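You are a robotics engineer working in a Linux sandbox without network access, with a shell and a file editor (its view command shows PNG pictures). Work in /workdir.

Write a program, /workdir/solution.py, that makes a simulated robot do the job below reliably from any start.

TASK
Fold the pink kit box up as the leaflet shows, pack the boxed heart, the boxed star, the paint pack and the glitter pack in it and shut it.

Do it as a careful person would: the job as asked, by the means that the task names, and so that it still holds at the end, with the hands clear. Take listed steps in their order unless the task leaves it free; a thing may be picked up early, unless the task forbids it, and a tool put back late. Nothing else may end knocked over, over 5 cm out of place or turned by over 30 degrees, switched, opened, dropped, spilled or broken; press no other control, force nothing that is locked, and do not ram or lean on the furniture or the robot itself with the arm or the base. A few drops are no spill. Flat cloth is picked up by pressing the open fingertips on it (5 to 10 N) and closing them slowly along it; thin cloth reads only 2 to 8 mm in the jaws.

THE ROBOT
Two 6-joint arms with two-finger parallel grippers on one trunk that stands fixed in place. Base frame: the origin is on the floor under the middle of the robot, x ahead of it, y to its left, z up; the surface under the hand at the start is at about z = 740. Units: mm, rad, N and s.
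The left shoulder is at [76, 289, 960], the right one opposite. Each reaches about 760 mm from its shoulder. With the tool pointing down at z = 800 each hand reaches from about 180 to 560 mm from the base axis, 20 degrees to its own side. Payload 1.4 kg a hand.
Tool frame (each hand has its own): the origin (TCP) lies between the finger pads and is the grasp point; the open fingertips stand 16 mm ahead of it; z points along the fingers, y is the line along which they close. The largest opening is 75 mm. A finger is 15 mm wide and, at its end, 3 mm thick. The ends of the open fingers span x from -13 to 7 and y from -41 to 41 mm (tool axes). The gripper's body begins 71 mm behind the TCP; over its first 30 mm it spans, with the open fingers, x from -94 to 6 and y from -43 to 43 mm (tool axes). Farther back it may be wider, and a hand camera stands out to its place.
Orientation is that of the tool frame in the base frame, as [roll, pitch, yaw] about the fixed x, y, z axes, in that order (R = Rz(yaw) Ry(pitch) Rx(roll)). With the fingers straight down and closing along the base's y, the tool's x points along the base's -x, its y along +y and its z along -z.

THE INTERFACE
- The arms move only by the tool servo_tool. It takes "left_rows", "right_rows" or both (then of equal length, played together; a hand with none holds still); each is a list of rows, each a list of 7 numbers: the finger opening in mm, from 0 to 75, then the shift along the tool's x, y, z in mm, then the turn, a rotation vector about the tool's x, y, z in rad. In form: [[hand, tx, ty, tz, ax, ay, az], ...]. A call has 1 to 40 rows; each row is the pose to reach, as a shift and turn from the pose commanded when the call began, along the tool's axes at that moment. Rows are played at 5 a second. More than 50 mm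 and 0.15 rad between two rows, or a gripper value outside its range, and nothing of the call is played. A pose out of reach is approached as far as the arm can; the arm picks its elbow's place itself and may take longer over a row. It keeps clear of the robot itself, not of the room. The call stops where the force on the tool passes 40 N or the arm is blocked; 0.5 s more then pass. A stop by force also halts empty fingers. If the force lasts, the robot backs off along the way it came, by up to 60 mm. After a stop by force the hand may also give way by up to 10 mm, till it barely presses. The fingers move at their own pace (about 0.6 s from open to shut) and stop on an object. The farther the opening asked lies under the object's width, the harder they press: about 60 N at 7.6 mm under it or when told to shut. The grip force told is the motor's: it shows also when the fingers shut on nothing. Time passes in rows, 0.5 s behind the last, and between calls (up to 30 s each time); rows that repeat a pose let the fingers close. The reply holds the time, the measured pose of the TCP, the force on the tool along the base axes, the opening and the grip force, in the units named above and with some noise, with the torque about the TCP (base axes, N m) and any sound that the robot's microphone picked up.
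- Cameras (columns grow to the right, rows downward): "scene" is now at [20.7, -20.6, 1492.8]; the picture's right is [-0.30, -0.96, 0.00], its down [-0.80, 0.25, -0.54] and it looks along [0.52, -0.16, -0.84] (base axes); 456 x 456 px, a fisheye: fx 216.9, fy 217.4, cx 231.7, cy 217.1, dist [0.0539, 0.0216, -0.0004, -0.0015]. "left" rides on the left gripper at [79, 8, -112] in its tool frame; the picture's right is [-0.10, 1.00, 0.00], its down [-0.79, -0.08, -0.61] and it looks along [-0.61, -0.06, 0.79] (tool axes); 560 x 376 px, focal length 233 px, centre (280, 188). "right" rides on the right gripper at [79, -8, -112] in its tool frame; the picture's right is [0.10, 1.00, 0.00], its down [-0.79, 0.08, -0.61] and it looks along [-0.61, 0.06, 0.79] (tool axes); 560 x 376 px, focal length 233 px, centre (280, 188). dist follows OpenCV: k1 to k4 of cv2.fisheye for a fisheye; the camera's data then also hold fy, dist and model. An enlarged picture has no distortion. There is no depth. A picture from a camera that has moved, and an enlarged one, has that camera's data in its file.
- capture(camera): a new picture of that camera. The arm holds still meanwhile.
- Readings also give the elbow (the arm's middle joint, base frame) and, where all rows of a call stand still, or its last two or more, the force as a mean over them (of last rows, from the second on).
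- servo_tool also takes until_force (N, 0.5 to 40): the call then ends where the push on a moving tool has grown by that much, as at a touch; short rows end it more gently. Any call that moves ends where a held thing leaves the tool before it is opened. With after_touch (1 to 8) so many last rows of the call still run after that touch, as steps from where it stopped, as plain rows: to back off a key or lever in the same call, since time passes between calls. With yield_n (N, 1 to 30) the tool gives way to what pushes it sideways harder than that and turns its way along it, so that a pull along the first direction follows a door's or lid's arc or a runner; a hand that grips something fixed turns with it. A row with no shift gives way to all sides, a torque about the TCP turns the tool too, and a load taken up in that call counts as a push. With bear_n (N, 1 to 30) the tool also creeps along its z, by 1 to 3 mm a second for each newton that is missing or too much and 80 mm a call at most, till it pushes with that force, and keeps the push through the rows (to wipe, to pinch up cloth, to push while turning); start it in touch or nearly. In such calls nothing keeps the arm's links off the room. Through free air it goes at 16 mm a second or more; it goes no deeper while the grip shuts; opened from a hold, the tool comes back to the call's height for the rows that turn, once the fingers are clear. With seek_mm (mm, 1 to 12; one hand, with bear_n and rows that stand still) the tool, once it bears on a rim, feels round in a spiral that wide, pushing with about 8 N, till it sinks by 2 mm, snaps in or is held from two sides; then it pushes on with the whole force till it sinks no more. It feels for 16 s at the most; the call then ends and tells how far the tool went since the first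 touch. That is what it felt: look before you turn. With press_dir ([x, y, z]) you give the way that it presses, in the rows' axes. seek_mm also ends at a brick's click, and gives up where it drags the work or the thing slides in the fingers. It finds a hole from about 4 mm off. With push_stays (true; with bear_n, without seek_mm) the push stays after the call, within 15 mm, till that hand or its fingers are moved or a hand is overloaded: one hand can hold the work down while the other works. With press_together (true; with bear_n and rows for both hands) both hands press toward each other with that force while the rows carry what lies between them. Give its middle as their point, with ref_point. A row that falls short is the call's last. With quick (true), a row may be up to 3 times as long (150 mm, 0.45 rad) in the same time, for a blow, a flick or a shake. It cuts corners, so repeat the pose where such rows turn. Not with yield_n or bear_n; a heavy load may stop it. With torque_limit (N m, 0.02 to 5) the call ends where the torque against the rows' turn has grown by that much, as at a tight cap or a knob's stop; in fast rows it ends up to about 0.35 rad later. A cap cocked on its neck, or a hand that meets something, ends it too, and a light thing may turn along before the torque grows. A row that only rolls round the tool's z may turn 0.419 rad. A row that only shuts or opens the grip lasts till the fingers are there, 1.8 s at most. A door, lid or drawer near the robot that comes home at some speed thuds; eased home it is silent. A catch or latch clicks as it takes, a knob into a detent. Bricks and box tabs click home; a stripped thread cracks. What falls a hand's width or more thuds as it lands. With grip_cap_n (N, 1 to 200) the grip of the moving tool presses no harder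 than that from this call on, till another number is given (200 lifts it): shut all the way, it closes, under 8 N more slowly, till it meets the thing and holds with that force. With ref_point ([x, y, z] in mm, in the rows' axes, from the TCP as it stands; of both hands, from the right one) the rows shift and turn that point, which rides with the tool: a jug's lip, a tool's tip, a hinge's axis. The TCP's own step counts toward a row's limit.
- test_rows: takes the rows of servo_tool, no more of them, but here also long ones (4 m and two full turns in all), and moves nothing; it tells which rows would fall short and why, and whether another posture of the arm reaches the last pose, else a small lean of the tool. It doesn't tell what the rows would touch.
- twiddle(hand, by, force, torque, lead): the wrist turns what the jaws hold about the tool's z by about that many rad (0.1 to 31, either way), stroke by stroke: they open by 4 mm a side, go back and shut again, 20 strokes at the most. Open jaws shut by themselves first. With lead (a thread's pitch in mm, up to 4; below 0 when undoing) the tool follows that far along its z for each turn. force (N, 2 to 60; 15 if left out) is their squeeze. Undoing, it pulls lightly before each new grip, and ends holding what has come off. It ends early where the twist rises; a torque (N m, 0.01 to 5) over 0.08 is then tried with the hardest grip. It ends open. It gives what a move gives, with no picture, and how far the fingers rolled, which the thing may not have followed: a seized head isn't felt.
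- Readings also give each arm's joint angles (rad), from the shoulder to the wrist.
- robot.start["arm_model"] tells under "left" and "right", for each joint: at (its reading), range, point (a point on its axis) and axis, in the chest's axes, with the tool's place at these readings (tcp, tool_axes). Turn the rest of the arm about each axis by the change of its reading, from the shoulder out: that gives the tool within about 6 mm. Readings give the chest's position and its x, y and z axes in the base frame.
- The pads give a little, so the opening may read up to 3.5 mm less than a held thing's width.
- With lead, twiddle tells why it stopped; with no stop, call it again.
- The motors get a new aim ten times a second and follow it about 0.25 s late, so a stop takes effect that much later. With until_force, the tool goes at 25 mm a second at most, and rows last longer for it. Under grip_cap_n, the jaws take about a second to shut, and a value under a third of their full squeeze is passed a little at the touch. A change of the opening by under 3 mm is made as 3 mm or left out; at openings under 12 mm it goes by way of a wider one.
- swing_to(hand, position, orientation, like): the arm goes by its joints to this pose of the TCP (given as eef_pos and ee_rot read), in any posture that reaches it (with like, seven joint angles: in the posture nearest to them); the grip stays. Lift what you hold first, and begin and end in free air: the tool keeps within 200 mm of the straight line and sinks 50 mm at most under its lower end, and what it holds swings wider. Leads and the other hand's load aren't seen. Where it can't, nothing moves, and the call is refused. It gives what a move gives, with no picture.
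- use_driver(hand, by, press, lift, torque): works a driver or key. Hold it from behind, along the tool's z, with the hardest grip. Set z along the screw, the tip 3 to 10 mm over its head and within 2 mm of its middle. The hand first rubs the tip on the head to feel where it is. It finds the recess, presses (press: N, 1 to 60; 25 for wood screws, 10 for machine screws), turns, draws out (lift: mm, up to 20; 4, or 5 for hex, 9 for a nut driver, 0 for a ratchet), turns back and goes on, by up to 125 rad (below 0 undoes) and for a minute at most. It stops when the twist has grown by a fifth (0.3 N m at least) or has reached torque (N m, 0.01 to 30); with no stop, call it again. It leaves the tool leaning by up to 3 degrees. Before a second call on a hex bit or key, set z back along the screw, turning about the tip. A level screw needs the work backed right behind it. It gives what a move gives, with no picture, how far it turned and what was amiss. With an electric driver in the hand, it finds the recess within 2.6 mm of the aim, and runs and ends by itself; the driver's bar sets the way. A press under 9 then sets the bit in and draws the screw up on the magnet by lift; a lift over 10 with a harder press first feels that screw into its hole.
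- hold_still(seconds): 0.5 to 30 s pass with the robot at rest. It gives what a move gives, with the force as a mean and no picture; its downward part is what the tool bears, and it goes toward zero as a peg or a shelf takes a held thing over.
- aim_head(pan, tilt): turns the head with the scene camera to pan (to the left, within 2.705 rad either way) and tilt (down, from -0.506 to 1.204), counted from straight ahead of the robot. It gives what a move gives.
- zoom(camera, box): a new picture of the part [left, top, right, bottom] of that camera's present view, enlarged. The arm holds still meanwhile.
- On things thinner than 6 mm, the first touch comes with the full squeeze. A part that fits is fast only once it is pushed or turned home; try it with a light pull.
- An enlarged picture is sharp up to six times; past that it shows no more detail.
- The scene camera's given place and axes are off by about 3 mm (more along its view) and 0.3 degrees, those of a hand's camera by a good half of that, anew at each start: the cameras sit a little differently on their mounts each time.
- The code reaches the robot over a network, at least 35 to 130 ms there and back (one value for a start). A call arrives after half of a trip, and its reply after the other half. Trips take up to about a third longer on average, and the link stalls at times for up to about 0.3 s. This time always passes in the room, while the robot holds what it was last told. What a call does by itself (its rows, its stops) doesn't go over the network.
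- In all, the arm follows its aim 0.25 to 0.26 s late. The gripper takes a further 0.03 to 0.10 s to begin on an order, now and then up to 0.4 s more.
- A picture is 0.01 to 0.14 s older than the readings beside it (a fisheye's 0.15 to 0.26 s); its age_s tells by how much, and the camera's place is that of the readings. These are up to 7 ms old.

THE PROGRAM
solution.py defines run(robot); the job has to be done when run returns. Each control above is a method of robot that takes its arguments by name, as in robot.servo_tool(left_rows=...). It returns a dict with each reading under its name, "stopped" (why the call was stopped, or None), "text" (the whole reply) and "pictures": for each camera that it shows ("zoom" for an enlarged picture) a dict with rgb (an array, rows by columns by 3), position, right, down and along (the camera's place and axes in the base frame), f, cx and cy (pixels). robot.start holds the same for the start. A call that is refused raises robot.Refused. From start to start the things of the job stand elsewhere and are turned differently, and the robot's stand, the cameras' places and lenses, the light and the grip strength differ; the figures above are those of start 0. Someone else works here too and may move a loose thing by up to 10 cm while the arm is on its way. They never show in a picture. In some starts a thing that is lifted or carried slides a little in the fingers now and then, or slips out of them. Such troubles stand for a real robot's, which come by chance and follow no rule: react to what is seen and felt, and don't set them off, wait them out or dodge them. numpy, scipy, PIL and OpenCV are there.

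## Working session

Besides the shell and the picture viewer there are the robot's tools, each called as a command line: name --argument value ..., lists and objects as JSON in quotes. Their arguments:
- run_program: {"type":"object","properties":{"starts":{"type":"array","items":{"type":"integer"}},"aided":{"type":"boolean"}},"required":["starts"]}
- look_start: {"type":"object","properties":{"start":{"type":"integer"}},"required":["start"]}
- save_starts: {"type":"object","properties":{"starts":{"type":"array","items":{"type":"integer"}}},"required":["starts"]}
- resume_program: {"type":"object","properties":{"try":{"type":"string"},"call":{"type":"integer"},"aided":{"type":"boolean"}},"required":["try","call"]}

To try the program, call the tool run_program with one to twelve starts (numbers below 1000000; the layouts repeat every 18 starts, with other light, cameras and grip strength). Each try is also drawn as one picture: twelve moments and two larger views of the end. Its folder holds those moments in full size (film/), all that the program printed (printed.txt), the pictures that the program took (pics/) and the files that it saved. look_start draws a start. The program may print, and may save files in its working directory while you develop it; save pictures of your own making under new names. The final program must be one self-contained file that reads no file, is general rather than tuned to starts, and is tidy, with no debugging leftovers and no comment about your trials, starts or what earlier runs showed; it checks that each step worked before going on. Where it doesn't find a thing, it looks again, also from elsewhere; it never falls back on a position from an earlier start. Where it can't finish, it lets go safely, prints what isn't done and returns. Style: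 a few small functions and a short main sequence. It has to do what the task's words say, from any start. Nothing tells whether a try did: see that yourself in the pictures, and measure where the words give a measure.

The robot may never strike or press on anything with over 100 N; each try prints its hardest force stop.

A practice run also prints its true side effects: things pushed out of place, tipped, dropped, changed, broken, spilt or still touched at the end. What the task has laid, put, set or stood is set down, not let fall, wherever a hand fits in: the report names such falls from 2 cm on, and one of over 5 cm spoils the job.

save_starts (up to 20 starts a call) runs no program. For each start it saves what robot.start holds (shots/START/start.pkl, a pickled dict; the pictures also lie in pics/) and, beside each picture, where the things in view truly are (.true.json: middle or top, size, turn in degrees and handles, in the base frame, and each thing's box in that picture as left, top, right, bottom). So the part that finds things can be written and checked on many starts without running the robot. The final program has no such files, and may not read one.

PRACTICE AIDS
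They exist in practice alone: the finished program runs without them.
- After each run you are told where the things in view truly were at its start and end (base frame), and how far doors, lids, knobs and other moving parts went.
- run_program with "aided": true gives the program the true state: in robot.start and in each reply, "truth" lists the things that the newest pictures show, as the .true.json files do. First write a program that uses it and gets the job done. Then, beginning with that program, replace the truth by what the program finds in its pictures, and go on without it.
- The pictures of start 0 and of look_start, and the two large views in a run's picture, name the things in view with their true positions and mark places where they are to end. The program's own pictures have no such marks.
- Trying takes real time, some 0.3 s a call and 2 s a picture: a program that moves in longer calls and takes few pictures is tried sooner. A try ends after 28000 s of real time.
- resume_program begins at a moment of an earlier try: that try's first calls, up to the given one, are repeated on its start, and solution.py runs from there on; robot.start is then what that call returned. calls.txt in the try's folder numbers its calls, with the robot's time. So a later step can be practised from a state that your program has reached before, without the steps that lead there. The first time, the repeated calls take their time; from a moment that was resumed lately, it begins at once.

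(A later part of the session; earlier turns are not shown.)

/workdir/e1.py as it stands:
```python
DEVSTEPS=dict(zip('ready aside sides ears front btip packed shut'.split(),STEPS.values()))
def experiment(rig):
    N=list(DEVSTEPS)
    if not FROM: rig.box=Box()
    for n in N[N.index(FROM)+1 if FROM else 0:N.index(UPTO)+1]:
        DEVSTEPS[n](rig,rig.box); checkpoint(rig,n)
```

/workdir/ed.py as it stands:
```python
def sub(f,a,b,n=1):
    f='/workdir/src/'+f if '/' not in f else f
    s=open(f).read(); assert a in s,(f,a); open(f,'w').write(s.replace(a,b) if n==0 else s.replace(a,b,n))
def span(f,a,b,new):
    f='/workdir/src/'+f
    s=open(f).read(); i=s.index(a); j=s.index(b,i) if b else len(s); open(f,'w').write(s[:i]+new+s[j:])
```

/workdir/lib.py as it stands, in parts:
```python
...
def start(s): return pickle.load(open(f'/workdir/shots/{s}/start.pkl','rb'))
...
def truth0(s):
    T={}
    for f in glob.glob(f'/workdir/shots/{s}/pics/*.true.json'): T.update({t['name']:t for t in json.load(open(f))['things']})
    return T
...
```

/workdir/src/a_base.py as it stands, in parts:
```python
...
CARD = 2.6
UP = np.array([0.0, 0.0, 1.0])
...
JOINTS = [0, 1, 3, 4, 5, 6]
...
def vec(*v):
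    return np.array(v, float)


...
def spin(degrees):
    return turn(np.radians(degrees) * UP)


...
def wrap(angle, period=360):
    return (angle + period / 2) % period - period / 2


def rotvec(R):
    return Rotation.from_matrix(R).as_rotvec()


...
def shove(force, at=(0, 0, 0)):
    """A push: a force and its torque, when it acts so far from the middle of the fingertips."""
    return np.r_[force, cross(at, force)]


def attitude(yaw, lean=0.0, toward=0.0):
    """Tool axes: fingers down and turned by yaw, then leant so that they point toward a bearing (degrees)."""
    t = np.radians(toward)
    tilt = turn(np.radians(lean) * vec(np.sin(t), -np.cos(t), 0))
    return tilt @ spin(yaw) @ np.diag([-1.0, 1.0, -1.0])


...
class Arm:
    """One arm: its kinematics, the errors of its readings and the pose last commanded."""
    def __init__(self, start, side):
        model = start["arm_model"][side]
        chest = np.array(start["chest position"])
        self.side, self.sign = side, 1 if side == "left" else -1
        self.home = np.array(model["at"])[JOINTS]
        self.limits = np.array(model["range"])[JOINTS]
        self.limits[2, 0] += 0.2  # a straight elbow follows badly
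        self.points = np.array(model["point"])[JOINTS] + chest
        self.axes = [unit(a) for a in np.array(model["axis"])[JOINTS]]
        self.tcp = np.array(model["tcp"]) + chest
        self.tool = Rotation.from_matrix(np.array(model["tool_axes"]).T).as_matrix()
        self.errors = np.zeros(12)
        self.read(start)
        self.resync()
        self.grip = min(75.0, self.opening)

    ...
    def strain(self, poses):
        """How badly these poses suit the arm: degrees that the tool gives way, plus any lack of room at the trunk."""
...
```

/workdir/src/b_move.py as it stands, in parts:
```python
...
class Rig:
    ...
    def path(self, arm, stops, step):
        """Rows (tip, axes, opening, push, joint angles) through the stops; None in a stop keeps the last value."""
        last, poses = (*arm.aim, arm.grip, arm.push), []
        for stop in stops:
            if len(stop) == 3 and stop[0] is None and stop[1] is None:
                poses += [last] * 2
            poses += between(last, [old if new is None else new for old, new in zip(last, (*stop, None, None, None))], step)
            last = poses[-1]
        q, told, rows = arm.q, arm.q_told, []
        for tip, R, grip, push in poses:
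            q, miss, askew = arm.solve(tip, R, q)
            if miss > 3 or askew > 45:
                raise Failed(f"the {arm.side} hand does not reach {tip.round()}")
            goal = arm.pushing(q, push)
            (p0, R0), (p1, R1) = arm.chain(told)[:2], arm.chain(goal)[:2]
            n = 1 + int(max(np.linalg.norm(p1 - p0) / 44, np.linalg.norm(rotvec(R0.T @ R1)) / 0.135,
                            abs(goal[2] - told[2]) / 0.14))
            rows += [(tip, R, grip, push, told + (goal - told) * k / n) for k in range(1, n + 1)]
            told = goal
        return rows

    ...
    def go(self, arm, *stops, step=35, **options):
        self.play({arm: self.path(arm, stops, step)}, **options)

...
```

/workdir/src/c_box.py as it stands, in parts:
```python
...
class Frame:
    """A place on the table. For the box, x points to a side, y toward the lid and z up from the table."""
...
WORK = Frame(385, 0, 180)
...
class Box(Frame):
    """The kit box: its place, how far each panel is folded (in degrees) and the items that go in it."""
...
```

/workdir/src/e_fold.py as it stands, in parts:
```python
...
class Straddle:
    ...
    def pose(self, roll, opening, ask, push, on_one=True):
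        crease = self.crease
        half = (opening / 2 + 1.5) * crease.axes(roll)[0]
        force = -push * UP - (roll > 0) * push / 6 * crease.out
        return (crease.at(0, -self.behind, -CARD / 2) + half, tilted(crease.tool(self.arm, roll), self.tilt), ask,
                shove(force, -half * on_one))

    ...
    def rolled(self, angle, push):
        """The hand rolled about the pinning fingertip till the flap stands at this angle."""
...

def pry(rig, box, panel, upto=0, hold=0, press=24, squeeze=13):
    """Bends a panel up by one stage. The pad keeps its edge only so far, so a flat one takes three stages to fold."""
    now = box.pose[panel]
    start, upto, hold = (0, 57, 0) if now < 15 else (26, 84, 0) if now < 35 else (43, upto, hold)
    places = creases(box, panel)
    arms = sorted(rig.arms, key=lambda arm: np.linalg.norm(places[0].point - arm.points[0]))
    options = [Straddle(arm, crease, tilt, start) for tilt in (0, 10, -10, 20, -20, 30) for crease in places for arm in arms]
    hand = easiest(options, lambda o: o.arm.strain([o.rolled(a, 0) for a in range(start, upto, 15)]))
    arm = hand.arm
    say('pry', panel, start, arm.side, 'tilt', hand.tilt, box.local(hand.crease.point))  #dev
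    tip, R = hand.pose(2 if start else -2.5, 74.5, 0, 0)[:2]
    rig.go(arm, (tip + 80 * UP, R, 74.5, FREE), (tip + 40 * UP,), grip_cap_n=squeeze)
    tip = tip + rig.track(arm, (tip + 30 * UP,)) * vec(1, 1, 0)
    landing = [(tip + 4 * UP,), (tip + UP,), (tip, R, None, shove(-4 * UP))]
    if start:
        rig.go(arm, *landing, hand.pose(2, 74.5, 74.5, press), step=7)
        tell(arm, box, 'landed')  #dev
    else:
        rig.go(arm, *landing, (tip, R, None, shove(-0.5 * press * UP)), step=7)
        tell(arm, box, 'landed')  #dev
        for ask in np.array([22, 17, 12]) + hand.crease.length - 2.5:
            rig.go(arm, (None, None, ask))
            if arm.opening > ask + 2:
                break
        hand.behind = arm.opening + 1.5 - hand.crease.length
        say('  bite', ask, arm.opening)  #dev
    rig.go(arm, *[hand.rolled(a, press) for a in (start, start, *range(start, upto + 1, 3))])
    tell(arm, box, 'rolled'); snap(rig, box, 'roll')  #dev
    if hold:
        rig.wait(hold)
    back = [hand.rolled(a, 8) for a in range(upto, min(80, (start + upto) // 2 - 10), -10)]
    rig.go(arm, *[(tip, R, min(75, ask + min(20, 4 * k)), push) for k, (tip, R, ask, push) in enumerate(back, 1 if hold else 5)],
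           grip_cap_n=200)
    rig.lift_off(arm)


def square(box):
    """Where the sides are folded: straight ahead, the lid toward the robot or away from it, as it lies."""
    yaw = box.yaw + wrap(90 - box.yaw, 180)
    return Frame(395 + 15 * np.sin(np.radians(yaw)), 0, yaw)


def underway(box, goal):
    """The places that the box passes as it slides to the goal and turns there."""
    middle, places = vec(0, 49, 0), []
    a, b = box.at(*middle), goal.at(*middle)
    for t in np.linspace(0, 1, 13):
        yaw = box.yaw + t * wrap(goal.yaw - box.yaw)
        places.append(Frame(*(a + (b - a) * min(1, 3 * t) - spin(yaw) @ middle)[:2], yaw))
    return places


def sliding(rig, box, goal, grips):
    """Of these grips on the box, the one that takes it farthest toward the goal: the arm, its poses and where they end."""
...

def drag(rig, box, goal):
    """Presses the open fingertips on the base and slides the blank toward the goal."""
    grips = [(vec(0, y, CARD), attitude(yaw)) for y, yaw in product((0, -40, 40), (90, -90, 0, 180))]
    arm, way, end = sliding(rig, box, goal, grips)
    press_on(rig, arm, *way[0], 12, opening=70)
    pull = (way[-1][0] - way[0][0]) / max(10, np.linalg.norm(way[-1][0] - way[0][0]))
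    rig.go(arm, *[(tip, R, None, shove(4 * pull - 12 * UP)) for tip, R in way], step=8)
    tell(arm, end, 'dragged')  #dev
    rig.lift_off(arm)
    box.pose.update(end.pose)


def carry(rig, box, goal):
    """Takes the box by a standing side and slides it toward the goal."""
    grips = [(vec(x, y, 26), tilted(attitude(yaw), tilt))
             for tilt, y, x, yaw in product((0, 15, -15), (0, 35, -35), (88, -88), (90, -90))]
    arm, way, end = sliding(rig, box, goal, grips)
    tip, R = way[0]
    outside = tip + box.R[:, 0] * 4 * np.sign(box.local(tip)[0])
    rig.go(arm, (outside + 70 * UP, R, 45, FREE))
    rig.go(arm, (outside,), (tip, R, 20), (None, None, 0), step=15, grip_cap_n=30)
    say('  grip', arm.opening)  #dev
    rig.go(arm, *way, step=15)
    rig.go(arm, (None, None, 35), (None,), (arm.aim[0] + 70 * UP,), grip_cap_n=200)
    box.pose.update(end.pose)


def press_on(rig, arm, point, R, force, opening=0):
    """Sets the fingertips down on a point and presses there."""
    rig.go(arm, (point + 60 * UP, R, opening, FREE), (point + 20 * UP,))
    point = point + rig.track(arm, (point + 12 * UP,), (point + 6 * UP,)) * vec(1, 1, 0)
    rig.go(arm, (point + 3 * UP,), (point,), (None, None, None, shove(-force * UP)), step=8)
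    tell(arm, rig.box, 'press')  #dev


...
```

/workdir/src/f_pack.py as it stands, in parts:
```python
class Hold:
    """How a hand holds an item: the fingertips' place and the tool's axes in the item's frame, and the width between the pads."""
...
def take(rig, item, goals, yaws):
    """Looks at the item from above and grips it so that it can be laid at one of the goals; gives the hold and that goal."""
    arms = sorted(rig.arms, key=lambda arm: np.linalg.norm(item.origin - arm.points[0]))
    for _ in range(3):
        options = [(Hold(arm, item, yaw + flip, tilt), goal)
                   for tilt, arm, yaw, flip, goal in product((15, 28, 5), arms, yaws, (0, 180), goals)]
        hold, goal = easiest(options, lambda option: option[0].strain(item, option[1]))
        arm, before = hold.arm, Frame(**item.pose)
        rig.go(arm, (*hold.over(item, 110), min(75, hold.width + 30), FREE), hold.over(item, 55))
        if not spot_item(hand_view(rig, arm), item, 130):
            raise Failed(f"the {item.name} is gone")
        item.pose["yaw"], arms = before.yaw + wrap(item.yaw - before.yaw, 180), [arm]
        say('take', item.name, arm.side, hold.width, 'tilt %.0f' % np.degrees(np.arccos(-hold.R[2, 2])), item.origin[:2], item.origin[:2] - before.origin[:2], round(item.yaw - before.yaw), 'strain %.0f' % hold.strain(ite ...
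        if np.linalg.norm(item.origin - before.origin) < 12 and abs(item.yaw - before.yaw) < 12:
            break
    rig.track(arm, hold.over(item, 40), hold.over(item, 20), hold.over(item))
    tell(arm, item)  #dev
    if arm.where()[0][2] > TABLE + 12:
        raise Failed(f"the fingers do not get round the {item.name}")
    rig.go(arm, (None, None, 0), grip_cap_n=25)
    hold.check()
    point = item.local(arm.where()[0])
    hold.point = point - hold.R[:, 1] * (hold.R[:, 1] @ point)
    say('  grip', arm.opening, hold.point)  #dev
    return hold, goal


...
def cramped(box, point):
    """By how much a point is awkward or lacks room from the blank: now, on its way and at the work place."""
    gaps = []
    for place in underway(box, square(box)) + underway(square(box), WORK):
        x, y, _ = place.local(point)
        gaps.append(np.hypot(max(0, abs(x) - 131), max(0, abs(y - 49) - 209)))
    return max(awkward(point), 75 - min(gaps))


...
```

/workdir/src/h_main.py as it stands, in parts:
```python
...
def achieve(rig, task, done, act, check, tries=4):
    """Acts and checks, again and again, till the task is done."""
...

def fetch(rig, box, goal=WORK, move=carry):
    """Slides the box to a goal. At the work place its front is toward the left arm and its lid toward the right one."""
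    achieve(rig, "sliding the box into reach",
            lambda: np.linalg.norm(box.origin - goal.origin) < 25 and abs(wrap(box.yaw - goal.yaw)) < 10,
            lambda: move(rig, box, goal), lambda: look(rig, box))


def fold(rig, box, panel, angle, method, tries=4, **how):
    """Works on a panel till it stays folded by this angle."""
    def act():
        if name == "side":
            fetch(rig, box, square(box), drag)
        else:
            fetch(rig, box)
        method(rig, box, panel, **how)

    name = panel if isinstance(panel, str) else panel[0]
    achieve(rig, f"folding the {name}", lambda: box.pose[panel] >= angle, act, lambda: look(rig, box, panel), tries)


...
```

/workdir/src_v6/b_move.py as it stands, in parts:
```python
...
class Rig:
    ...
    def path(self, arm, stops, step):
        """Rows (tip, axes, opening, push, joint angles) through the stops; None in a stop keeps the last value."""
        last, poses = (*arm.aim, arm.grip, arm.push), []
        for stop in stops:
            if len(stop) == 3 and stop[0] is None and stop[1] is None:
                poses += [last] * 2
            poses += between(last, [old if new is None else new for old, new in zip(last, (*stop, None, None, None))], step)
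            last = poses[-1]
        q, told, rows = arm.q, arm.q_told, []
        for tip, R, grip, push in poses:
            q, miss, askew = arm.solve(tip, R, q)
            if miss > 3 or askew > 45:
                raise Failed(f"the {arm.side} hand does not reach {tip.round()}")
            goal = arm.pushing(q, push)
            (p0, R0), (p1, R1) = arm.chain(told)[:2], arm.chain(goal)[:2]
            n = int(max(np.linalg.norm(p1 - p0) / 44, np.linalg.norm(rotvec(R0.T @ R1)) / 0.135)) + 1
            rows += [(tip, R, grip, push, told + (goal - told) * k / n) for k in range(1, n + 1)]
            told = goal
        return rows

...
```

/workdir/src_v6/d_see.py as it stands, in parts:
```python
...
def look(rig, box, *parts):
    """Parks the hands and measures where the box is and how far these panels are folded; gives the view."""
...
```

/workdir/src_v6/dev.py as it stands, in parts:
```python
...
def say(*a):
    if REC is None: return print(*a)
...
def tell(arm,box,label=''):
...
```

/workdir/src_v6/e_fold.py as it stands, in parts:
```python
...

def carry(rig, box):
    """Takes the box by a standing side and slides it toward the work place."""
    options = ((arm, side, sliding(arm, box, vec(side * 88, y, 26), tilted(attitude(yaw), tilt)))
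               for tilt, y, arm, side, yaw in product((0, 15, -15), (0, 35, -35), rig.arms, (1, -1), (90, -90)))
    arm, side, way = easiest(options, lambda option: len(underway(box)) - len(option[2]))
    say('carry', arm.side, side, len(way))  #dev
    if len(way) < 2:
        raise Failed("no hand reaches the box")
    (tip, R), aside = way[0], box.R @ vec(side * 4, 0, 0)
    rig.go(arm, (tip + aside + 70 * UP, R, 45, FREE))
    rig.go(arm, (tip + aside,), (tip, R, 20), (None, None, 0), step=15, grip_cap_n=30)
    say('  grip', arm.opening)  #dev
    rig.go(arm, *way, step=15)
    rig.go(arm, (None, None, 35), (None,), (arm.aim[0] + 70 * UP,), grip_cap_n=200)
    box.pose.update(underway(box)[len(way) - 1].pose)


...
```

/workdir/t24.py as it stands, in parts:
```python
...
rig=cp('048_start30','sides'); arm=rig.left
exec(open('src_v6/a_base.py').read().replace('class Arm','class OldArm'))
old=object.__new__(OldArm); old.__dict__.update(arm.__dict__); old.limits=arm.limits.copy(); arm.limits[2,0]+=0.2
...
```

```bash
cd /workdir; cat lib.py | head -40; ls shots | head -50 | tr '\n' ' '; cat t16.py | head -30; grep -h "take " runs/051_*/dev.txt | awk '{$1="";print}' | sort -t' ' -k2,3 | awk '{print}' | grep -v "strain 0" | head -40
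```

```text
import glob,pickle
for f in sorted(glob.glob('/workdir/src/?_*.py')): exec(compile(open(f).read(),f,'exec'))
np.set_printoptions(precision=1, suppress=True, linewidth=170)
def start(s): return pickle.load(open(f'/workdir/shots/{s}/start.pkl','rb'))
def log(r): return pickle.load(open((glob.glob(f'/workdir/runs/{r}/log.pkl')+glob.glob(f'/workdir/runs/{r}*/log.pkl'))[0],'rb'))
import json
def truth0(s):
    T={}
    for f in glob.glob(f'/workdir/shots/{s}/pics/*.true.json'): T.update({t['name']:t for t in json.load(open(f))['things']})
    return T
def say(*a): print(*a)
def tell(*a): pass
def snap(*a,**k): pass
def report(*a): pass
def checkpoint(*a): pass
def unplain(o,memo):
    if id(o) in memo: return memo[id(o)]
    if isinstance(o,dict) and '__c' in o:
        memo[id(o)]=r=object.__new__(globals()[o['__c']]); r.__dict__.update({k:unplain(v,memo) for k,v in o.items() if k!='__c'}); return r
    if isinstance(o,dict): return {k:unplain(v,memo) for k,v in o.items()}
    if isinstance(o,(list,tuple)): return type(o)(unplain(v,memo) for v in o)
    return o
def cp(run,name):
    n,t,d=pickle.load(open(f'/workdir/runs/{run}/cps.pkl','rb'))[name]; rig=object.__new__(Rig); rig.__dict__.update(unplain(pickle.loads(d),{})); rig.n=n; return rig
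0 1 10 100 101 102 103 104 105 106 107 108 109 11 110 111 112 113 114 115 116 117 118 119 12 120 121 122 123 124 125 126 127 128 129 13 130 131 132 133 134 135 136 137 138 139 14 15 16 17 from lib import *
import sys
from PIL import Image,ImageDraw
runs=sys.argv[1:]
W=Image.new('RGB',(1560,-(-len(runs)//2)*330))
for i,run in enumerate(runs):
    L=log(run); p=[r['pictures']['zoom'] for n,k,r in L[1:] if n=='zoom'][0]; view=View(p)
    f=[r['fit'] for n,k,r in L[1:] if 'fit' in r]; T={t['name']:t for n,k,r in L[:12] for t in r.get('truth') or []}
    b=T['pink kit box']; box=Box(*b['centre'][:2],b['yaw'])
    im=Image.fromarray(p['rgb']); s=780/im.width; im=im.resize((780,int(im.height*s))); d=ImageDraw.Draw(im)
    for spot in bare_spots(view):
        u=view.project(spot)*s; c=cramped(box,spot); d.ellipse([*(u-2),*(u+2)],fill='lime' if c==0 else 'yellow' if c<20 else 'red')
    W.paste(im.crop((0,200,780,530)),(i%2*780,i//2*330))
W.save('v/s.png')
 take boxed star left 46.0 tilt 15 [541.5 175.2] [-0.5 -3. ] 1 strain 2
 take boxed star left 46.0 tilt 28 [643. 56.9] [ 50.7 -25.3] 0 strain 6
```

```bash
cd /workdir; cat > t28.py <<'E'
from lib import *
import sys
rng=np.random.default_rng(0)
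for s in range(18):
    st=start(s); rig=object.__new__(Rig); arms=[Arm(st,'left'),Arm(st,'right')]
    T=truth0(s); b=T['pink kit box']; box=Box(*b['centre'][:2],b['yaw']); out=[]
    for it in box.kit:
        t=T.get(it.name)
        if not t: out.append('?'); continue
        it.pose.update(x=t['centre'][0],y=t['centre'][1],yaw=t['yaw'])
        r=min(np.hypot(*(it.origin[:2]-vec(60,300*k))) for k in (1,-1))
        res=[]
        for lim in (0.2,0.6):
            for a in arms: a.limits[2,0]=np.array(st['arm_model'][a.side]['range'])[JOINTS][2,0]+lim
            yaws=(0,90) if it.size[0]<60 else (0,)
            res.append(min(Hold(a,it,y+f,tl).strain(it) for a in arms for y in yaws for f in (0,180) for tl in (15,28,5,40)))
        out.append('%s(%d,%d,%d) r%d s%.0f/%.0f'%(it.name.split()[-1 if 'boxed' in it.name else 0],*it.origin[:2],it.yaw,r,*res))
    print(s,'box',np.round(b['centre'][:2]),round(b['yaw']),*out)
E
python3 t28.py
```

```text
0 box [411.   4.] 71 paint(509,-190,133) r462 s0/0 glitter(289,-423,-175) r259 s0/0 heart(322,235,-110) r269 s0/0 star(510,234,-174) r454 s0/0
1 box [414. -51.] 54 paint(433,-296,114) r373 s0/0 glitter(567,-229,44) r511 s0/0 heart(556,202,-63) r505 s0/0 star(399,227,-178) r346 s0/0
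2 box [438. -60.] -93 paint(323,-294,126) r263 s0/0 glitter(513,-271,54) r453 s0/0 heart(400,140,15) r375 s0/0 star(581,243,-26) r524 s0/0
3 box [470.  31.] -100 paint(374,-143,-27) r351 s0/0 glitter(480,-254,-73) r422 s0/0 heart(357,209,54) r310 s0/0 star(522,324,-94) r462 s0/0
4 box [358.  -7.] -111 paint(323,-271,-113) r264 s0/0 glitter(476,-257,99) r418 s0/0 heart(407,271,132) r348 s0/0 star(493,189,17) r447 s0/0
5 box [397.   1.] -113 paint(404,-342,-115) r346 s0/0 glitter(447,-269,-167) r388 s0/0 heart(320,213,-135) r274 s0/0 star(518,233,160) r462 s0/0
6 box [460. -73.] -88 paint(542,-310,114) r482 s0/0 glitter(516,-237,14) r460 s0/0 heart(310,177,-89) r278 s0/0 star(546,181,-75) r500 s0/0
7 box [349.   5.] -72 paint(495,-176,-37) r452 s0/0 glitter(409,-179,-180) r369 s0/0 heart(342,224,146) r292 s0/0 star(548,237,-160) r492 s0/0
8 box [373.   9.] -87 paint(297,-260,64) r240 s0/0 glitter(399,-236,-81) r344 s0/0 heart(361,209,75) r314 s0/0 star(572,210,-112) r519 s0/0
9 box [346. -91.] -84 paint(273,-337,-90) r216 s0/0 glitter(379,-300,113) r319 s0/0 heart(474,109,-154) r455 s0/0 star(569,128,-19) r537 s0/0
10 box [293.  33.] -98 paint(313,-188,40) r276 s0/0 glitter(545,-152,94) r507 s0/0 heart(428,360,-68) r372 s0/0 star(472,227,19) r418 s0/0
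11 box [408.  -2.] -127 paint(491,-351,-104) r434 s0/0 glitter(348,-369,136) r296 s0/0 heart(246,257,-73) r190 s0/0 star(471,282,9) r411 s0/0
12 box [466.  39.] -89 paint(328,-167,-64) r299 s0/0 glitter(511,-140,-8) r478 s0/0 heart(454,389,141) r403 s0/0 star(502,263,70) r443 s0/0
13 box [391. 108.] 120 paint(283,-165,-56) r260 s0/0 glitter(544,-48,168) r545 s0/0 heart(399,367,-130) r345 s0/0 star(584,267,-146) r525 s0/0
14 box [401.  88.] 73 paint(361,-163,-4) r330 s0/0 glitter(506,-153,10) r469 s0/0 heart(306,333,177) r248 s0/0 star(457,259,-15) r399 s0/0
15 box [451. 178.] -69 paint(322,-116,-161) r320 s0/0 glitter(491,-28,86) r509 s0/0 heart(317,328,168) r258 s0/0 star(529,428,49) r486 s0/0
16 box [409.  42.] -105 paint(598,-223,0) r543 s0/0 glitter(496,-169,-29) r455 s0/0 heart(553,238,-28) r496 s0/0 star(434,252,8) r377 s0/0
17 box [426.  76.] -97 paint(332,-235,28) r279 s0/0 glitter(459,-212,72) r408 s0/0 heart(515,393,-154) r464 s0/0 star(603,285,173) r543 s0/0
```

```bash
cd /workdir; cat > t29.py <<'E'
from lib import *
import sys
from multiprocessing import Pool
def one(s):
    rng=np.random.default_rng(s)
    st=start(s); arms=[Arm(st,'left'),Arm(st,'right')]
    for a in arms: a.limits[2,0]=np.array(st['arm_model'][a.side]['range'])[JOINTS][2,0]+0.6
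    T=truth0(s); b=T['pink kit box']; box=Box(*b['centre'][:2],b['yaw']); out=[]
    for it in box.kit:
        t=T.get(it.name)
        for k in range(12):
            d=rng.uniform(40,100)*spin(rng.uniform(0,360))[:2,0]
            it.pose.update(x=t['centre'][0]+d[0],y=t['centre'][1]+d[1],yaw=t['yaw'])
            r=min(np.hypot(*(it.origin[:2]-vec(60,300*k))) for k in (1,-1))
            if r<480: out.append((r,0,0)); continue
            yaws=(0,90) if it.size[0]<60 else (0,)
            a=arms[0 if it.origin[1]>0 else 1]
            S={tl:min(Hold(a,it,y+f,tl).strain(it) for y in yaws for f in (0,180)) for tl in (15,28,40)}
            out.append((r,min(S[15],S[28]),min(S.values())))
    return out
R=np.array(sum(Pool(6).map(one,range(18)),[]))
for th in (2,5,8,12,20): print(th,(R[:,1]>th).mean().round(3),(R[:,2]>th).mean().round(3))
E
nproc; time python3 t29.py; grep -h "take " runs/04[6-9]_*/dev.txt runs/05*_*/dev.txt | python3 -c "
import sys,re,numpy as np
n=0
for l in sys.stdin:
    m=re.findall(r'\[([-0-9. ]+)\]',l)
    d=np.array(m[2].split(),float); 
    if np.hypot(*d)>12: print(l.strip())
"; ls -d runs/04[6-9]_* runs/05*_* | wc -l; grep -h "gone" runs/04[6-9]_*/dev.txt runs/05*_*/dev.txt | wc -l
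```

```text
2
2 0.01 0.0
5 0.006 0.0
8 0.003 0.0
12 0.0 0.0
20 0.0 0.0
[61] take glitter pack right 26.0 tilt 15 [ 539.  -274.3] [ 27.1 -32.9] -4 strain 0
[63] take glitter pack right 26.0 tilt 15 [ 563.  -306.7] [ 23.9 -32.4] -1 strain 0
[80] take boxed star left 46.0 tilt 15 [549.6 290.3] [-53.9   8.5] -8 strain 0
[90] take boxed star left 46.0 tilt 15 [528.7 293.7] [-74.7  11.9] 8 strain 0
[100] take boxed star left 46.0 tilt 15 [568.4 287.4] [-35.2   5.5] 0 strain 0
[102] take boxed star left 46.0 tilt 15 [647.6 280.9] [79.2 -6.5] -90 strain 138
[112] take boxed star left 46.0 tilt 15 [536.  294.4] [-67.5  12.6] 2 strain 0
[114] take boxed star left 46.0 tilt 15 [645.1 283.1] [109.1 -11.3] 0 strain 99
[124] take boxed star left 46.0 tilt 15 [536.2 294.6] [-67.3  12.8] 2 strain 0
[126] take boxed star left 46.0 tilt 15 [641.2 283.9] [105.  -10.7] -1 strain 85
[128] take boxed star left 46.0 tilt 28 [599.8 284. ] [-41.4   0. ] -1 strain 1
[441] take glitter pack right 26.0 tilt 15 [ 463.9 -338.1] [-15.3  17.9] 1 strain 0
[443] take glitter pack right 26.0 tilt 15 [ 444.7 -307.4] [-19.3  30.7] 0 strain 0
[78] take boxed heart left 46.0 tilt 5 [343.5 181.3] [37.4  5.8] -9 strain 0
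[80] take boxed heart left 56.0 tilt 15 [386.8 196.6] [43.4 15.3] -5 strain 0
[80] take boxed star left 46.0 tilt 15 [547.4 291.6] [-56.    9.3] -8 strain 0
[90] take boxed star left 46.0 tilt 15 [554.6 289.9] [-49.1   7.9] -9 strain 0
[100] take boxed star left 46.0 tilt 15 [551.  290.9] [-52.4   8.9] -8 strain 0
[110] take boxed star left 46.0 tilt 15 [539.2 294.5] [-64.5  12.6] 2 strain 0
[120] take boxed star left 46.0 tilt 15 [537.1 294.5] [-66.1  12.5] 0 strain 0
[78] take boxed heart left 46.0 tilt 15 [526.6 178.4] [-32.2 -23.1] -3 strain 0
[80] take boxed heart left 46.0 tilt 15 [486.3 143. ] [-40.3 -35.4] 2 strain 0
[446] take paint pack right 26.0 tilt 15 [ 362.  -405.3] [-19.6 -23.8] 0 strain 0
[448] take paint pack right 26.0 tilt 15 [ 342.9 -434.1] [-19.1 -28.7] 1 strain 0
[91] take boxed star left 46.0 tilt 28 [592.3  82.2] [-23.6  12.8] -2 strain 0
[93] take boxed star left 46.0 tilt 28 [643.   56.9] [ 50.7 -25.3] 0 strain 6
[95] take boxed star left 46.0 tilt 28 [579.1  91.9] [-63.9  35. ] 6 strain 0
[107] take boxed star left 46.0 tilt 28 [588.5 103.2] [-36.3  26.3] 0 strain 0
[117] take boxed star left 46.0 tilt 28 [587.9 104.7] [-36.9  27.8] 2 strain 0
[127] take boxed star left 46.0 tilt 28 [592.5  99.8] [-32.1  22.8] 2 strain 0
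26
12
real	0m32.894s
user	1m1.896s
sys	0m0.375s
```

```bash
cd /workdir; python3 - <<'E'
from ed import *
sub('a_base.py',"self.limits[2, 0] += 0.2  # a straight elbow follows badly","self.limits[2, 0] += 0.6  # a nearly straight elbow follows badly")
sub('b_move.py',"""np.linalg.norm(rotvec(R0.T @ R1)) / 0.135,
                            abs(goal[2] - told[2]) / 0.14))""","""np.linalg.norm(rotvec(R0.T @ R1)) / 0.135))""")
sub('f_pack.py',"product((15, 28, 5), arms","product((15, 28, 5, 38), arms")
E
python3 -c "
from lib import *
print(np.array(start(0)['arm_model']['left']['range'])[JOINTS].round(2).tolist())"
cat t20.py; python3 t20.py 051 b | head -70
```

```text
[[-2.58, 3.02], [-1.54, 2.06], [0.03, 3.05], [-1.54, 1.54], [0.03, 3.11], [-2.06, 2.06]]
"""pry statistics: t20.py run"""
import sys,glob,re,collections
S=collections.defaultdict(list)
for d in sorted(glob.glob(f'runs/{sys.argv[1]}_*')):
    T=[re.sub(r'^\[\d+\] ','',l) for l in open(d+'/dev.txt')]; cur=None
    for l in T:
        m=re.match(r"pry (.*) (\d+) (left|right) tilt (-?\d+)",l)
        if m: cur=dict(p=m[1].replace("'",'').replace(' ',''),s=int(m[2]),b='',f=0,r='?')
        elif cur is None: continue
        elif 'bite' in l: cur['b']='b%.0f/%.0f'%tuple(map(float,l.split()[1:3]))
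        elif '! stopped' in l: cur['f']+=1
        elif l.startswith('look'):
            m=re.search(r'[A-Z]{2} (-?\d+)/(\S+)$',l.strip()); v=m[2] if m[2]!='?' else m[1]
            S[cur['p'],cur['s']].append(v+('('+cur['b']+')' if cur['b'] and len(sys.argv)>2 else '')+'!'*cur['f']); cur=None
for k in sorted(S): print(k,' '.join(S[k]))
('(side,-1)', 0) 21(b54/58) 11(b54/56) 22(b54/55) 21(b54/59) 24(b64/67) 20(b54/57) 18(b60/63)
('(side,-1)', 26) 34 46 33 45 35 46 45 36 46 31 50
('(side,-1)', 43) 76 80 81 83 82 82
('(side,1)', 0) 21(b54/59) 16(b54/57) 25(b54/56) 18(b64/67) 21(b54/58) 23(b60/62) 11(b54/56) 21(b54/56)
('(side,1)', 26) 33!! 49! 41 30 45 34 46 35 45 31 44
('(side,1)', 43) 83 81 81 80 82 82
('(wing,-1)', 0) 16(b55/67) 13(b55/62) 25(b55/61) 16(b55/65) 20(b55/64) 22(b55/66) 13(b55/64)
('(wing,-1)', 26) 29 44 33 50 26 37 50 33 52 43 51 23 33 53
('(wing,-1)', 43) 97 95 97 96 98 95
('(wing,1)', 0) 0(b55/71) 0(b55/71) 1(b55/70) 25(b55/67) 24(b55/64) 24(b55/64) 24(b55/68) 26(b55/63) 23(b55/61)
('(wing,1)', 26) 49 46 47 49 47 44
('(wing,1)', 43) 94 95 97 97 97 94
('flap', 0) 23(b56/60) 22(b56/59) 32(b46/47) 19(b46/52) 23(b51/57) 23(b51/57) 19(b51/54)
('flap', 26) 51 51 50 50 49 47
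```

```bash
cd /workdir; python3 - <<'E'
from ed import *
sub('a_base.py',"self.limits[2, 0] += 0.6 ","self.limits[2, 0] += 0.56 ")
span('e_fold.py','def square(box):','def underway','''def centred(box):
    """Where the sides are folded: straight ahead of the robot, turned as the blank lies."""
    return Frame(395 + 15 * np.sin(np.radians(box.yaw)), 0, box.yaw)


''')
sub('f_pack.py',"underway(box, square(box)) + underway(square(box), WORK)","underway(box, centred(box)) + underway(centred(box), WORK)")
sub('e_fold.py','''def pry(rig, box, panel,''','''def bite(rig, hand, press):
    """Shuts the fingers on the table till one pad meets the flat panel's edge; if they stick, it presses less."""
    arm, length = hand.arm, hand.crease.length
    for share in (0.5, 0.3, 0.1):
        rig.go(arm, (None, None, None, shove(-share * press * UP)))
        for ask in (length + 19.5, length + 14.5, length + 9.5):
            rig.go(arm, (None, None, ask))
            if arm.opening > ask + 2:
                break
        say('  bite', ask, arm.opening, share)  #dev
        if arm.opening < 69:
            break
    hand.behind = arm.opening + 1.5 - length


def pry(rig, box, panel,''')
span('e_fold.py','''    landing = [(tip + 4 * UP,)''','''    rig.go(arm, *[hand.rolled(a, press) for a in (start, start''','''    landing = [(tip + 4 * UP,), (tip + UP,), (tip, R, None, shove(-4 * UP))]
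    if start:
        rig.go(arm, *landing, hand.pose(2, 74.5, 74.5, press), step=7)
    else:
        rig.go(arm, *landing, step=7)
        bite(rig, hand, press)
    tell(arm, box, 'landed')  #dev
''')
span('e_fold.py','def drag(rig, box, goal):','    press_on(rig, arm, *way[0], 12','''def drag(rig, box):
    """Presses the open fingertips on the base and slides the blank toward the middle."""
    grips = [(vec(0, y, CARD), attitude(yaw)) for y, yaw in product((0, -40, 40), (90, -90, 0, 180))]
    arm, way, end = sliding(rig, box, centred(box), grips)
''')
sub('e_fold.py','''def carry(rig, box, goal):
    """Takes the box by a standing side and slides it toward the goal."""''','''def carry(rig, box):
    """Takes the box by a standing side and slides it toward the work place."""''')
sub('e_fold.py',"""    arm, way, end = sliding(rig, box, goal, grips)
    tip, R = way[0]""","""    arm, way, end = sliding(rig, box, WORK, grips)
    tip, R = way[0]""")
span('h_main.py','def fetch(rig, box','def fold(rig','''def centre(rig, box):
    achieve(rig, "sliding the blank into reach", lambda: np.linalg.norm(box.origin - centred(box).origin) < 25,
            lambda: drag(rig, box), lambda: look(rig, box))


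def fetch(rig, box):
    """Brings the box to the work place, its front toward the left arm and its lid toward the right one."""
    achieve(rig, "turning the box",
            lambda: np.linalg.norm(box.origin - WORK.origin) < 25 and abs(wrap(box.yaw - WORK.yaw)) < 10,
            lambda: carry(rig, box), lambda: look(rig, box))


''')
sub('h_main.py','''        if name == "side":
            fetch(rig, box, square(box), drag)
        else:
            fetch(rig, box)
''','''        (centre if name == "side" else fetch)(rig, box)
''')
E
grep -n "square" src/*.py; python3 build.py e1.py shut; ls runs/048_start31; cat runs/048_start31/printed.txt | tail -20
```

```text
src/e_fold.py:193:    """Takes a standing ear by its faces and swings it in, well past square; the other hand pins the blank."""
src/e_fold.py:298:    """Presses the front wall's top down square, so that the lid's flap can pass over it."""
src/h_main.py:103:    """Bends the wings in past square and the flap only half way: its spring is what keeps the lid shut."""
calls.txt
cps.pkl
dev.txt
film
film.png
log.pkl
pics
printed.txt
solution.py
Trouble while packing the paint pack: something is in the item's way.
```

run_program --starts '[36,37,47,15,35,45,40,41,43,44,46,50]' --aided true

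```text
start 36: the program ran to its end; ended at 1172 s after 491 calls; force stops 2, the hardest at 40 N; side effects: none; picture: runs/052_start36/film.png
truly, at the start (base frame, mm): pink kit box middle [411.0, 4.0, 741.0], turned 71.0 degrees; boxed heart middle [322.0, 235.0, 748.0], turned -110.0 degrees; pink kit box inside top [409.0, 4.0, 743.0], turned 71.0 degrees; boxed star middle [510.0, 234.0, 748.0], turned -174.0 degrees; paint pack middle [509.0, -190.0, 748.0], turned 133.0 degrees; glitter pack middle [289.0, -423.0, 748.0], turned -175.0 degrees; pink kit box right back ear middle [368.0, 134.0, 741.0], turned to 0.0 degrees (shut 90.0, open 0.0); pink kit box right lid wing middle [287.0, 151.0, 741.0], turned to 0.0 degrees (shut 90.0, open 0.0); pink kit box right side middle [447.0, 107.0, 741.0], turned to 0.0 degrees (shut 90.0, open 0.0); pink kit box left back ear middle [296.0, -72.0, 741.0], turned to 0.0 degrees (shut 90.0, open 0.0); pink kit box back wall middle [331.0, 31.0, 741.0], turned to -0.0 degrees (shut 90.0, open 0.0); pink kit box left side middle [375.0, -99.0, 741.0], turned to 0.0 degrees (shut 90.0, open 0.0); pink kit box lid middle [257.0, 58.0, 741.0], turned to -0.0 degrees (shut 90.0, open 0.0); pink kit box left lid wing middle [222.0, -35.0, 741.0], turned to 0.0 degrees (shut 90.0, open 0.0); pink kit box right front ear middle [529.0, 78.0, 741.0], turned to -0.0 degrees (shut 90.0, open 0.0); pink kit box left front ear middle [457.0, -128.0, 741.0], turned to -0.0 degrees (shut 90.0, open 0.0)
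truly, at the end (base frame, mm): pink kit box middle [373.0, -2.0, 741.0], turned -179.0 degrees; pink kit box inside top [373.0, -4.0, 743.0], turned -179.0 degrees; boxed star middle [340.0, -29.0, 751.0], turned 2.0 degrees; pink kit box wall top middle [372.0, 56.0, 787.0], turned to 89.7 degrees (shut 90.0, open 0.0); pink kit box back wall middle [374.0, -65.0, 764.0], turned to 87.2 degrees (shut 90.0, open 0.0); pink kit box front wall middle [372.0, 60.0, 764.0], turned to 89.3 degrees (shut 90.0, open 0.0); pink kit box inner wall middle [372.0, 52.0, 764.0], turned to 89.4 degrees (shut 90.0, open 0.0); pink kit box lid flap middle [372.0, 48.0, 768.0], turned to 86.6 degrees (shut 90.0, open 0.0); pink kit box right lid wing middle [292.0, -8.0, 770.0], turned to 95.0 degrees (shut 90.0, open 0.0); pink kit box lid middle [373.0, -9.0, 786.0], turned to 92.9 degrees (shut 90.0, open 0.0); pink kit box right side middle [286.0, -4.0, 764.0], turned to 89.8 degrees (shut 90.0, open 0.0); end wall middle [308.0, -730.0, 762.0], turned -93.0 degrees; long wall middle [388.0, -715.0, 762.0], turned -92.0 degrees; end wall middle [238.0, -730.0, 762.0], turned -87.0 degrees; pink kit box left lid wing middle [453.0, -5.0, 770.0], turned to 96.2 degrees (shut 90.0, open 0.0)
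truly, parts that move: pink kit box right back ear turns from 90 (shut) to 0 (open) degrees: 0 at the start, -6.2 to 144.4 on the way, 89.4 at the end; pink kit box right lid wing turns from 90 (shut) to 0 (open) degrees: 0 at the start, 0 to 160 on the way, 95 at the end; pink kit box right side turns from 90 (shut) to 0 (open) degrees: 0 at the start, 0 to 137.4 on the way, 89.8 at the end; pink kit box left back ear turns from 90 (shut) to 0 (open) degrees: 0 at the start, -9.4 to 144.6 on the way, 89.4 at the end; pink kit box back wall turns from 90 (shut) to 0 (open) degrees: -0 at the start, -2 to 90.6 on the way, 87.2 at the end; pink kit box left side turns from 90 (shut) to 0 (open) degrees: 0 at the start, 0 to 138.9 on the way, 89.2 at the end; pink kit box lid turns from 90 (shut) to 0 (open) degrees: -0 at the start, -0.3 to 92.9 on the way, 92.9 at the end; pink kit box left lid wing turns from 90 (shut) to 0 (open) degrees: 0 at the start, 0 to 162 on the way, 96.2 at the end
Trouble while packing the paint pack: the item is not in the fingers.

start 37: the program ran to its end; ended at 1283 s after 549 calls; force stops 1, the hardest at 40 N; side effects: none; picture: runs/052_start37/film.png
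truly, at the start (base frame, mm): pink kit box middle [414.0, -51.0, 741.0], turned 54.0 degrees; boxed heart middle [556.0, 202.0, 748.0], turned -63.0 degrees; pink kit box inside top [413.0, -50.0, 743.0], turned 54.0 degrees; boxed star middle [399.0, 227.0, 748.0], turned -178.0 degrees; paint pack middle [433.0, -296.0, 748.0], turned 114.0 degrees; glitter pack middle [567.0, -229.0, 748.0], turned 44.0 degrees; pink kit box left back ear middle [283.0, -90.0, 741.0], turned to 0.0 degrees (shut 90.0, open 0.0); pink kit box left side middle [350.0, -139.0, 741.0], turned to 0.0 degrees (shut 90.0, open 0.0); pink kit box left lid wing middle [222.0, -33.0, 741.0], turned to 0.0 degrees (shut 90.0, open 0.0); pink kit box back wall middle [346.0, -1.0, 741.0], turned to -0.0 degrees (shut 90.0, open 0.0); pink kit box lid middle [282.0, 45.0, 741.0], turned to -0.0 degrees (shut 90.0, open 0.0); pink kit box lid flap middle [222.0, 88.0, 741.0], turned to -0.0 degrees (shut 90.0, open 0.0); pink kit box left front ear middle [421.0, -190.0, 741.0], turned to -0.0 degrees (shut 90.0, open 0.0); pink kit box right lid wing middle [337.0, 126.0, 741.0], turned to 0.0 degrees (shut 90.0, open 0.0); pink kit box front wall middle [483.0, -100.0, 741.0], turned to -0.0 degrees (shut 90.0, open 0.0); pink kit box right back ear middle [410.0, 86.0, 741.0], turned to 0.0 degrees (shut 90.0, open 0.0)
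truly, at the end (base frame, mm): pink kit box middle [367.0, 6.0, 741.0], turned 176.0 degrees; boxed star middle [333.0, -17.0, 751.0], turned -3.0 degrees; pink kit box wall top middle [372.0, 65.0, 787.0], turned to 88.8 degrees (shut 90.0, open 0.0); pink kit box front wall middle [372.0, 68.0, 764.0], turned to 89.3 degrees (shut 90.0, open 0.0); pink kit box inner wall middle [372.0, 61.0, 765.0], turned to 90.3 degrees (shut 90.0, open 0.0); pink kit box lid flap middle [371.0, 56.0, 769.0], turned to 87.0 degrees (shut 90.0, open 0.0); pink kit box back wall middle [363.0, -56.0, 764.0], turned to 87.1 degrees (shut 90.0, open 0.0); pink kit box right side middle [281.0, 13.0, 764.0], turned to 89.4 degrees (shut 90.0, open 0.0); pink kit box right lid wing middle [286.0, 8.0, 770.0], turned to 91.9 degrees (shut 90.0, open 0.0); pink kit box lid middle [367.0, -1.0, 787.0], turned to 92.5 degrees (shut 90.0, open 0.0); pink kit box left lid wing middle [447.0, -4.0, 771.0], turned to 97.6 degrees (shut 90.0, open 0.0); end wall middle [338.0, -730.0, 762.0], turned -87.0 degrees; pink kit box left side middle [454.0, 0.0, 764.0], turned to 89.1 degrees (shut 90.0, open 0.0)
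truly, parts that move: pink kit box left back ear turns from 90 (shut) to 0 (open) degrees: 0 at the start, -9.4 to 144.9 on the way, 89.3 at the end; pink kit box left side turns from 90 (shut) to 0 (open) degrees: 0 at the start, 0 to 139 on the way, 89.1 at the end; pink kit box left lid wing turns from 90 (shut) to 0 (open) degrees: 0 at the start, 0 to 164.2 on the way, 97.6 at the end; pink kit box back wall turns from 90 (shut) to 0 (open) degrees: -0 at the start, -2.2 to 90.6 on the way, 87.1 at the end; pink kit box lid turns from 90 (shut) to 0 (open) degrees: -0 at the start, -0.3 to 92.5 on the way, 92.5 at the end; pink kit box lid flap turns from 90 (shut) to 0 (open) degrees: -0 at the start, -0 to 98.2 on the way, 87 at the end; pink kit box left front ear turns from 90 (shut) to 0 (open) degrees: -0 at the start, -9.5 to 143.9 on the way, 89.6 at the end; pink kit box right lid wing turns from 90 (shut) to 0 (open) degrees: 0 at the start, 0 to 154.7 on the way, 91.9 at the end
Trouble while packing the boxed heart: the fingers do not get round the boxed heart.

start 47: the program ran to its end; ended at 1221 s after 483 calls; force stops 0; side effects: none; picture: runs/052_start47/film.png
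truly, at the start (base frame, mm): pink kit box middle [408.0, -2.0, 741.0], turned -127.0 degrees; boxed heart middle [246.0, 257.0, 748.0], turned -73.0 degrees; pink kit box inside top [409.0, -3.0, 743.0], turned -127.0 degrees; boxed star middle [471.0, 282.0, 748.0], turned 9.0 degrees; paint pack middle [491.0, -351.0, 748.0], turned -104.0 degrees; glitter pack middle [348.0, -369.0, 748.0], turned 136.0 degrees; pink kit box inner wall middle [299.0, 80.0, 741.0], turned to 0.0 degrees (shut 90.0, open 0.0); pink kit box wall top middle [320.0, 65.0, 741.0], turned to -0.0 degrees (shut 90.0, open 0.0); pink kit box right back ear middle [409.0, -139.0, 741.0], turned to 0.0 degrees (shut 90.0, open 0.0); pink kit box front wall middle [341.0, 49.0, 741.0], turned to -0.0 degrees (shut 90.0, open 0.0); pink kit box right side middle [342.0, -89.0, 741.0], turned to 0.0 degrees (shut 90.0, open 0.0); pink kit box left front ear middle [404.0, 138.0, 741.0], turned to -0.0 degrees (shut 90.0, open 0.0); pink kit box right lid wing middle [481.0, -180.0, 741.0], turned to 0.0 degrees (shut 90.0, open 0.0); pink kit box right front ear middle [273.0, -36.0, 741.0], turned to -0.0 degrees (shut 90.0, open 0.0); pink kit box back wall middle [475.0, -52.0, 741.0], turned to -0.0 degrees (shut 90.0, open 0.0); pink kit box left side middle [474.0, 86.0, 741.0], turned to 0.0 degrees (shut 90.0, open 0.0)
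truly, at the end (base frame, mm): pink kit box middle [356.0, -8.0, 741.0], turned 177.0 degrees; pink kit box inside top [356.0, -10.0, 743.0], turned 177.0 degrees; boxed star middle [320.0, -30.0, 751.0], turned 178.0 degrees; pink kit box wall top middle [359.0, 50.0, 787.0], turned to 90.0 degrees (shut 90.0, open 0.0); pink kit box back wall middle [353.0, -71.0, 764.0], turned to 87.2 degrees (shut 90.0, open 0.0); pink kit box front wall middle [359.0, 54.0, 764.0], turned to 89.3 degrees (shut 90.0, open 0.0); pink kit box inner wall middle [359.0, 47.0, 764.0], turned to 89.1 degrees (shut 90.0, open 0.0); pink kit box lid flap middle [358.0, 42.0, 767.0], turned to 86.3 degrees (shut 90.0, open 0.0); end wall middle [288.0, -680.0, 762.0], turned -87.0 degrees; pink kit box lid middle [356.0, -15.0, 786.0], turned to 93.2 degrees (shut 90.0, open 0.0); end wall middle [358.0, -680.0, 762.0], turned -93.0 degrees; pink kit box right lid wing middle [275.0, -9.0, 770.0], turned to 94.7 degrees (shut 90.0, open 0.0); pink kit box right side middle [269.0, -4.0, 764.0], turned to 89.8 degrees (shut 90.0, open 0.0); long wall middle [438.0, -665.0, 762.0], turned -92.0 degrees; pink kit box left lid wing middle [435.0, -17.0, 770.0], turned to 98.4 degrees (shut 90.0, open 0.0); pink kit box left side middle [443.0, -12.0, 764.0], turned to 89.2 degrees (shut 90.0, open 0.0)
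truly, parts that move: pink kit box inner wall turns from 90 (shut) to 0 (open) degrees: 0 at the start, 0 to 107.3 on the way, 89.1 at the end; pink kit box wall top turns from 90 (shut) to 0 (open) degrees: -0 at the start, -0.3 to 96.1 on the way, 90 at the end; pink kit box right back ear turns from 90 (shut) to 0 (open) degrees: 0 at the start, -10.3 to 144.9 on the way, 89.4 at the end; pink kit box front wall turns from 90 (shut) to 0 (open) degrees: -0 at the start, -3.1 to 90.6 on the way, 89.3 at the end; pink kit box right side turns from 90 (shut) to 0 (open) degrees: 0 at the start, 0 to 139.4 on the way, 89.8 at the end; pink kit box left front ear turns from 90 (shut) to 0 (open) degrees: -0 at the start, -7.7 to 144.1 on the way, 89.6 at the end; pink kit box right lid wing turns from 90 (shut) to 0 (open) degrees: 0 at the start, 0 to 160.3 on the way, 94.7 at the end; pink kit box right front ear turns from 90 (shut) to 0 (open) degrees: -0 at the start, -10.3 to 143.4 on the way, 89.6 at the end

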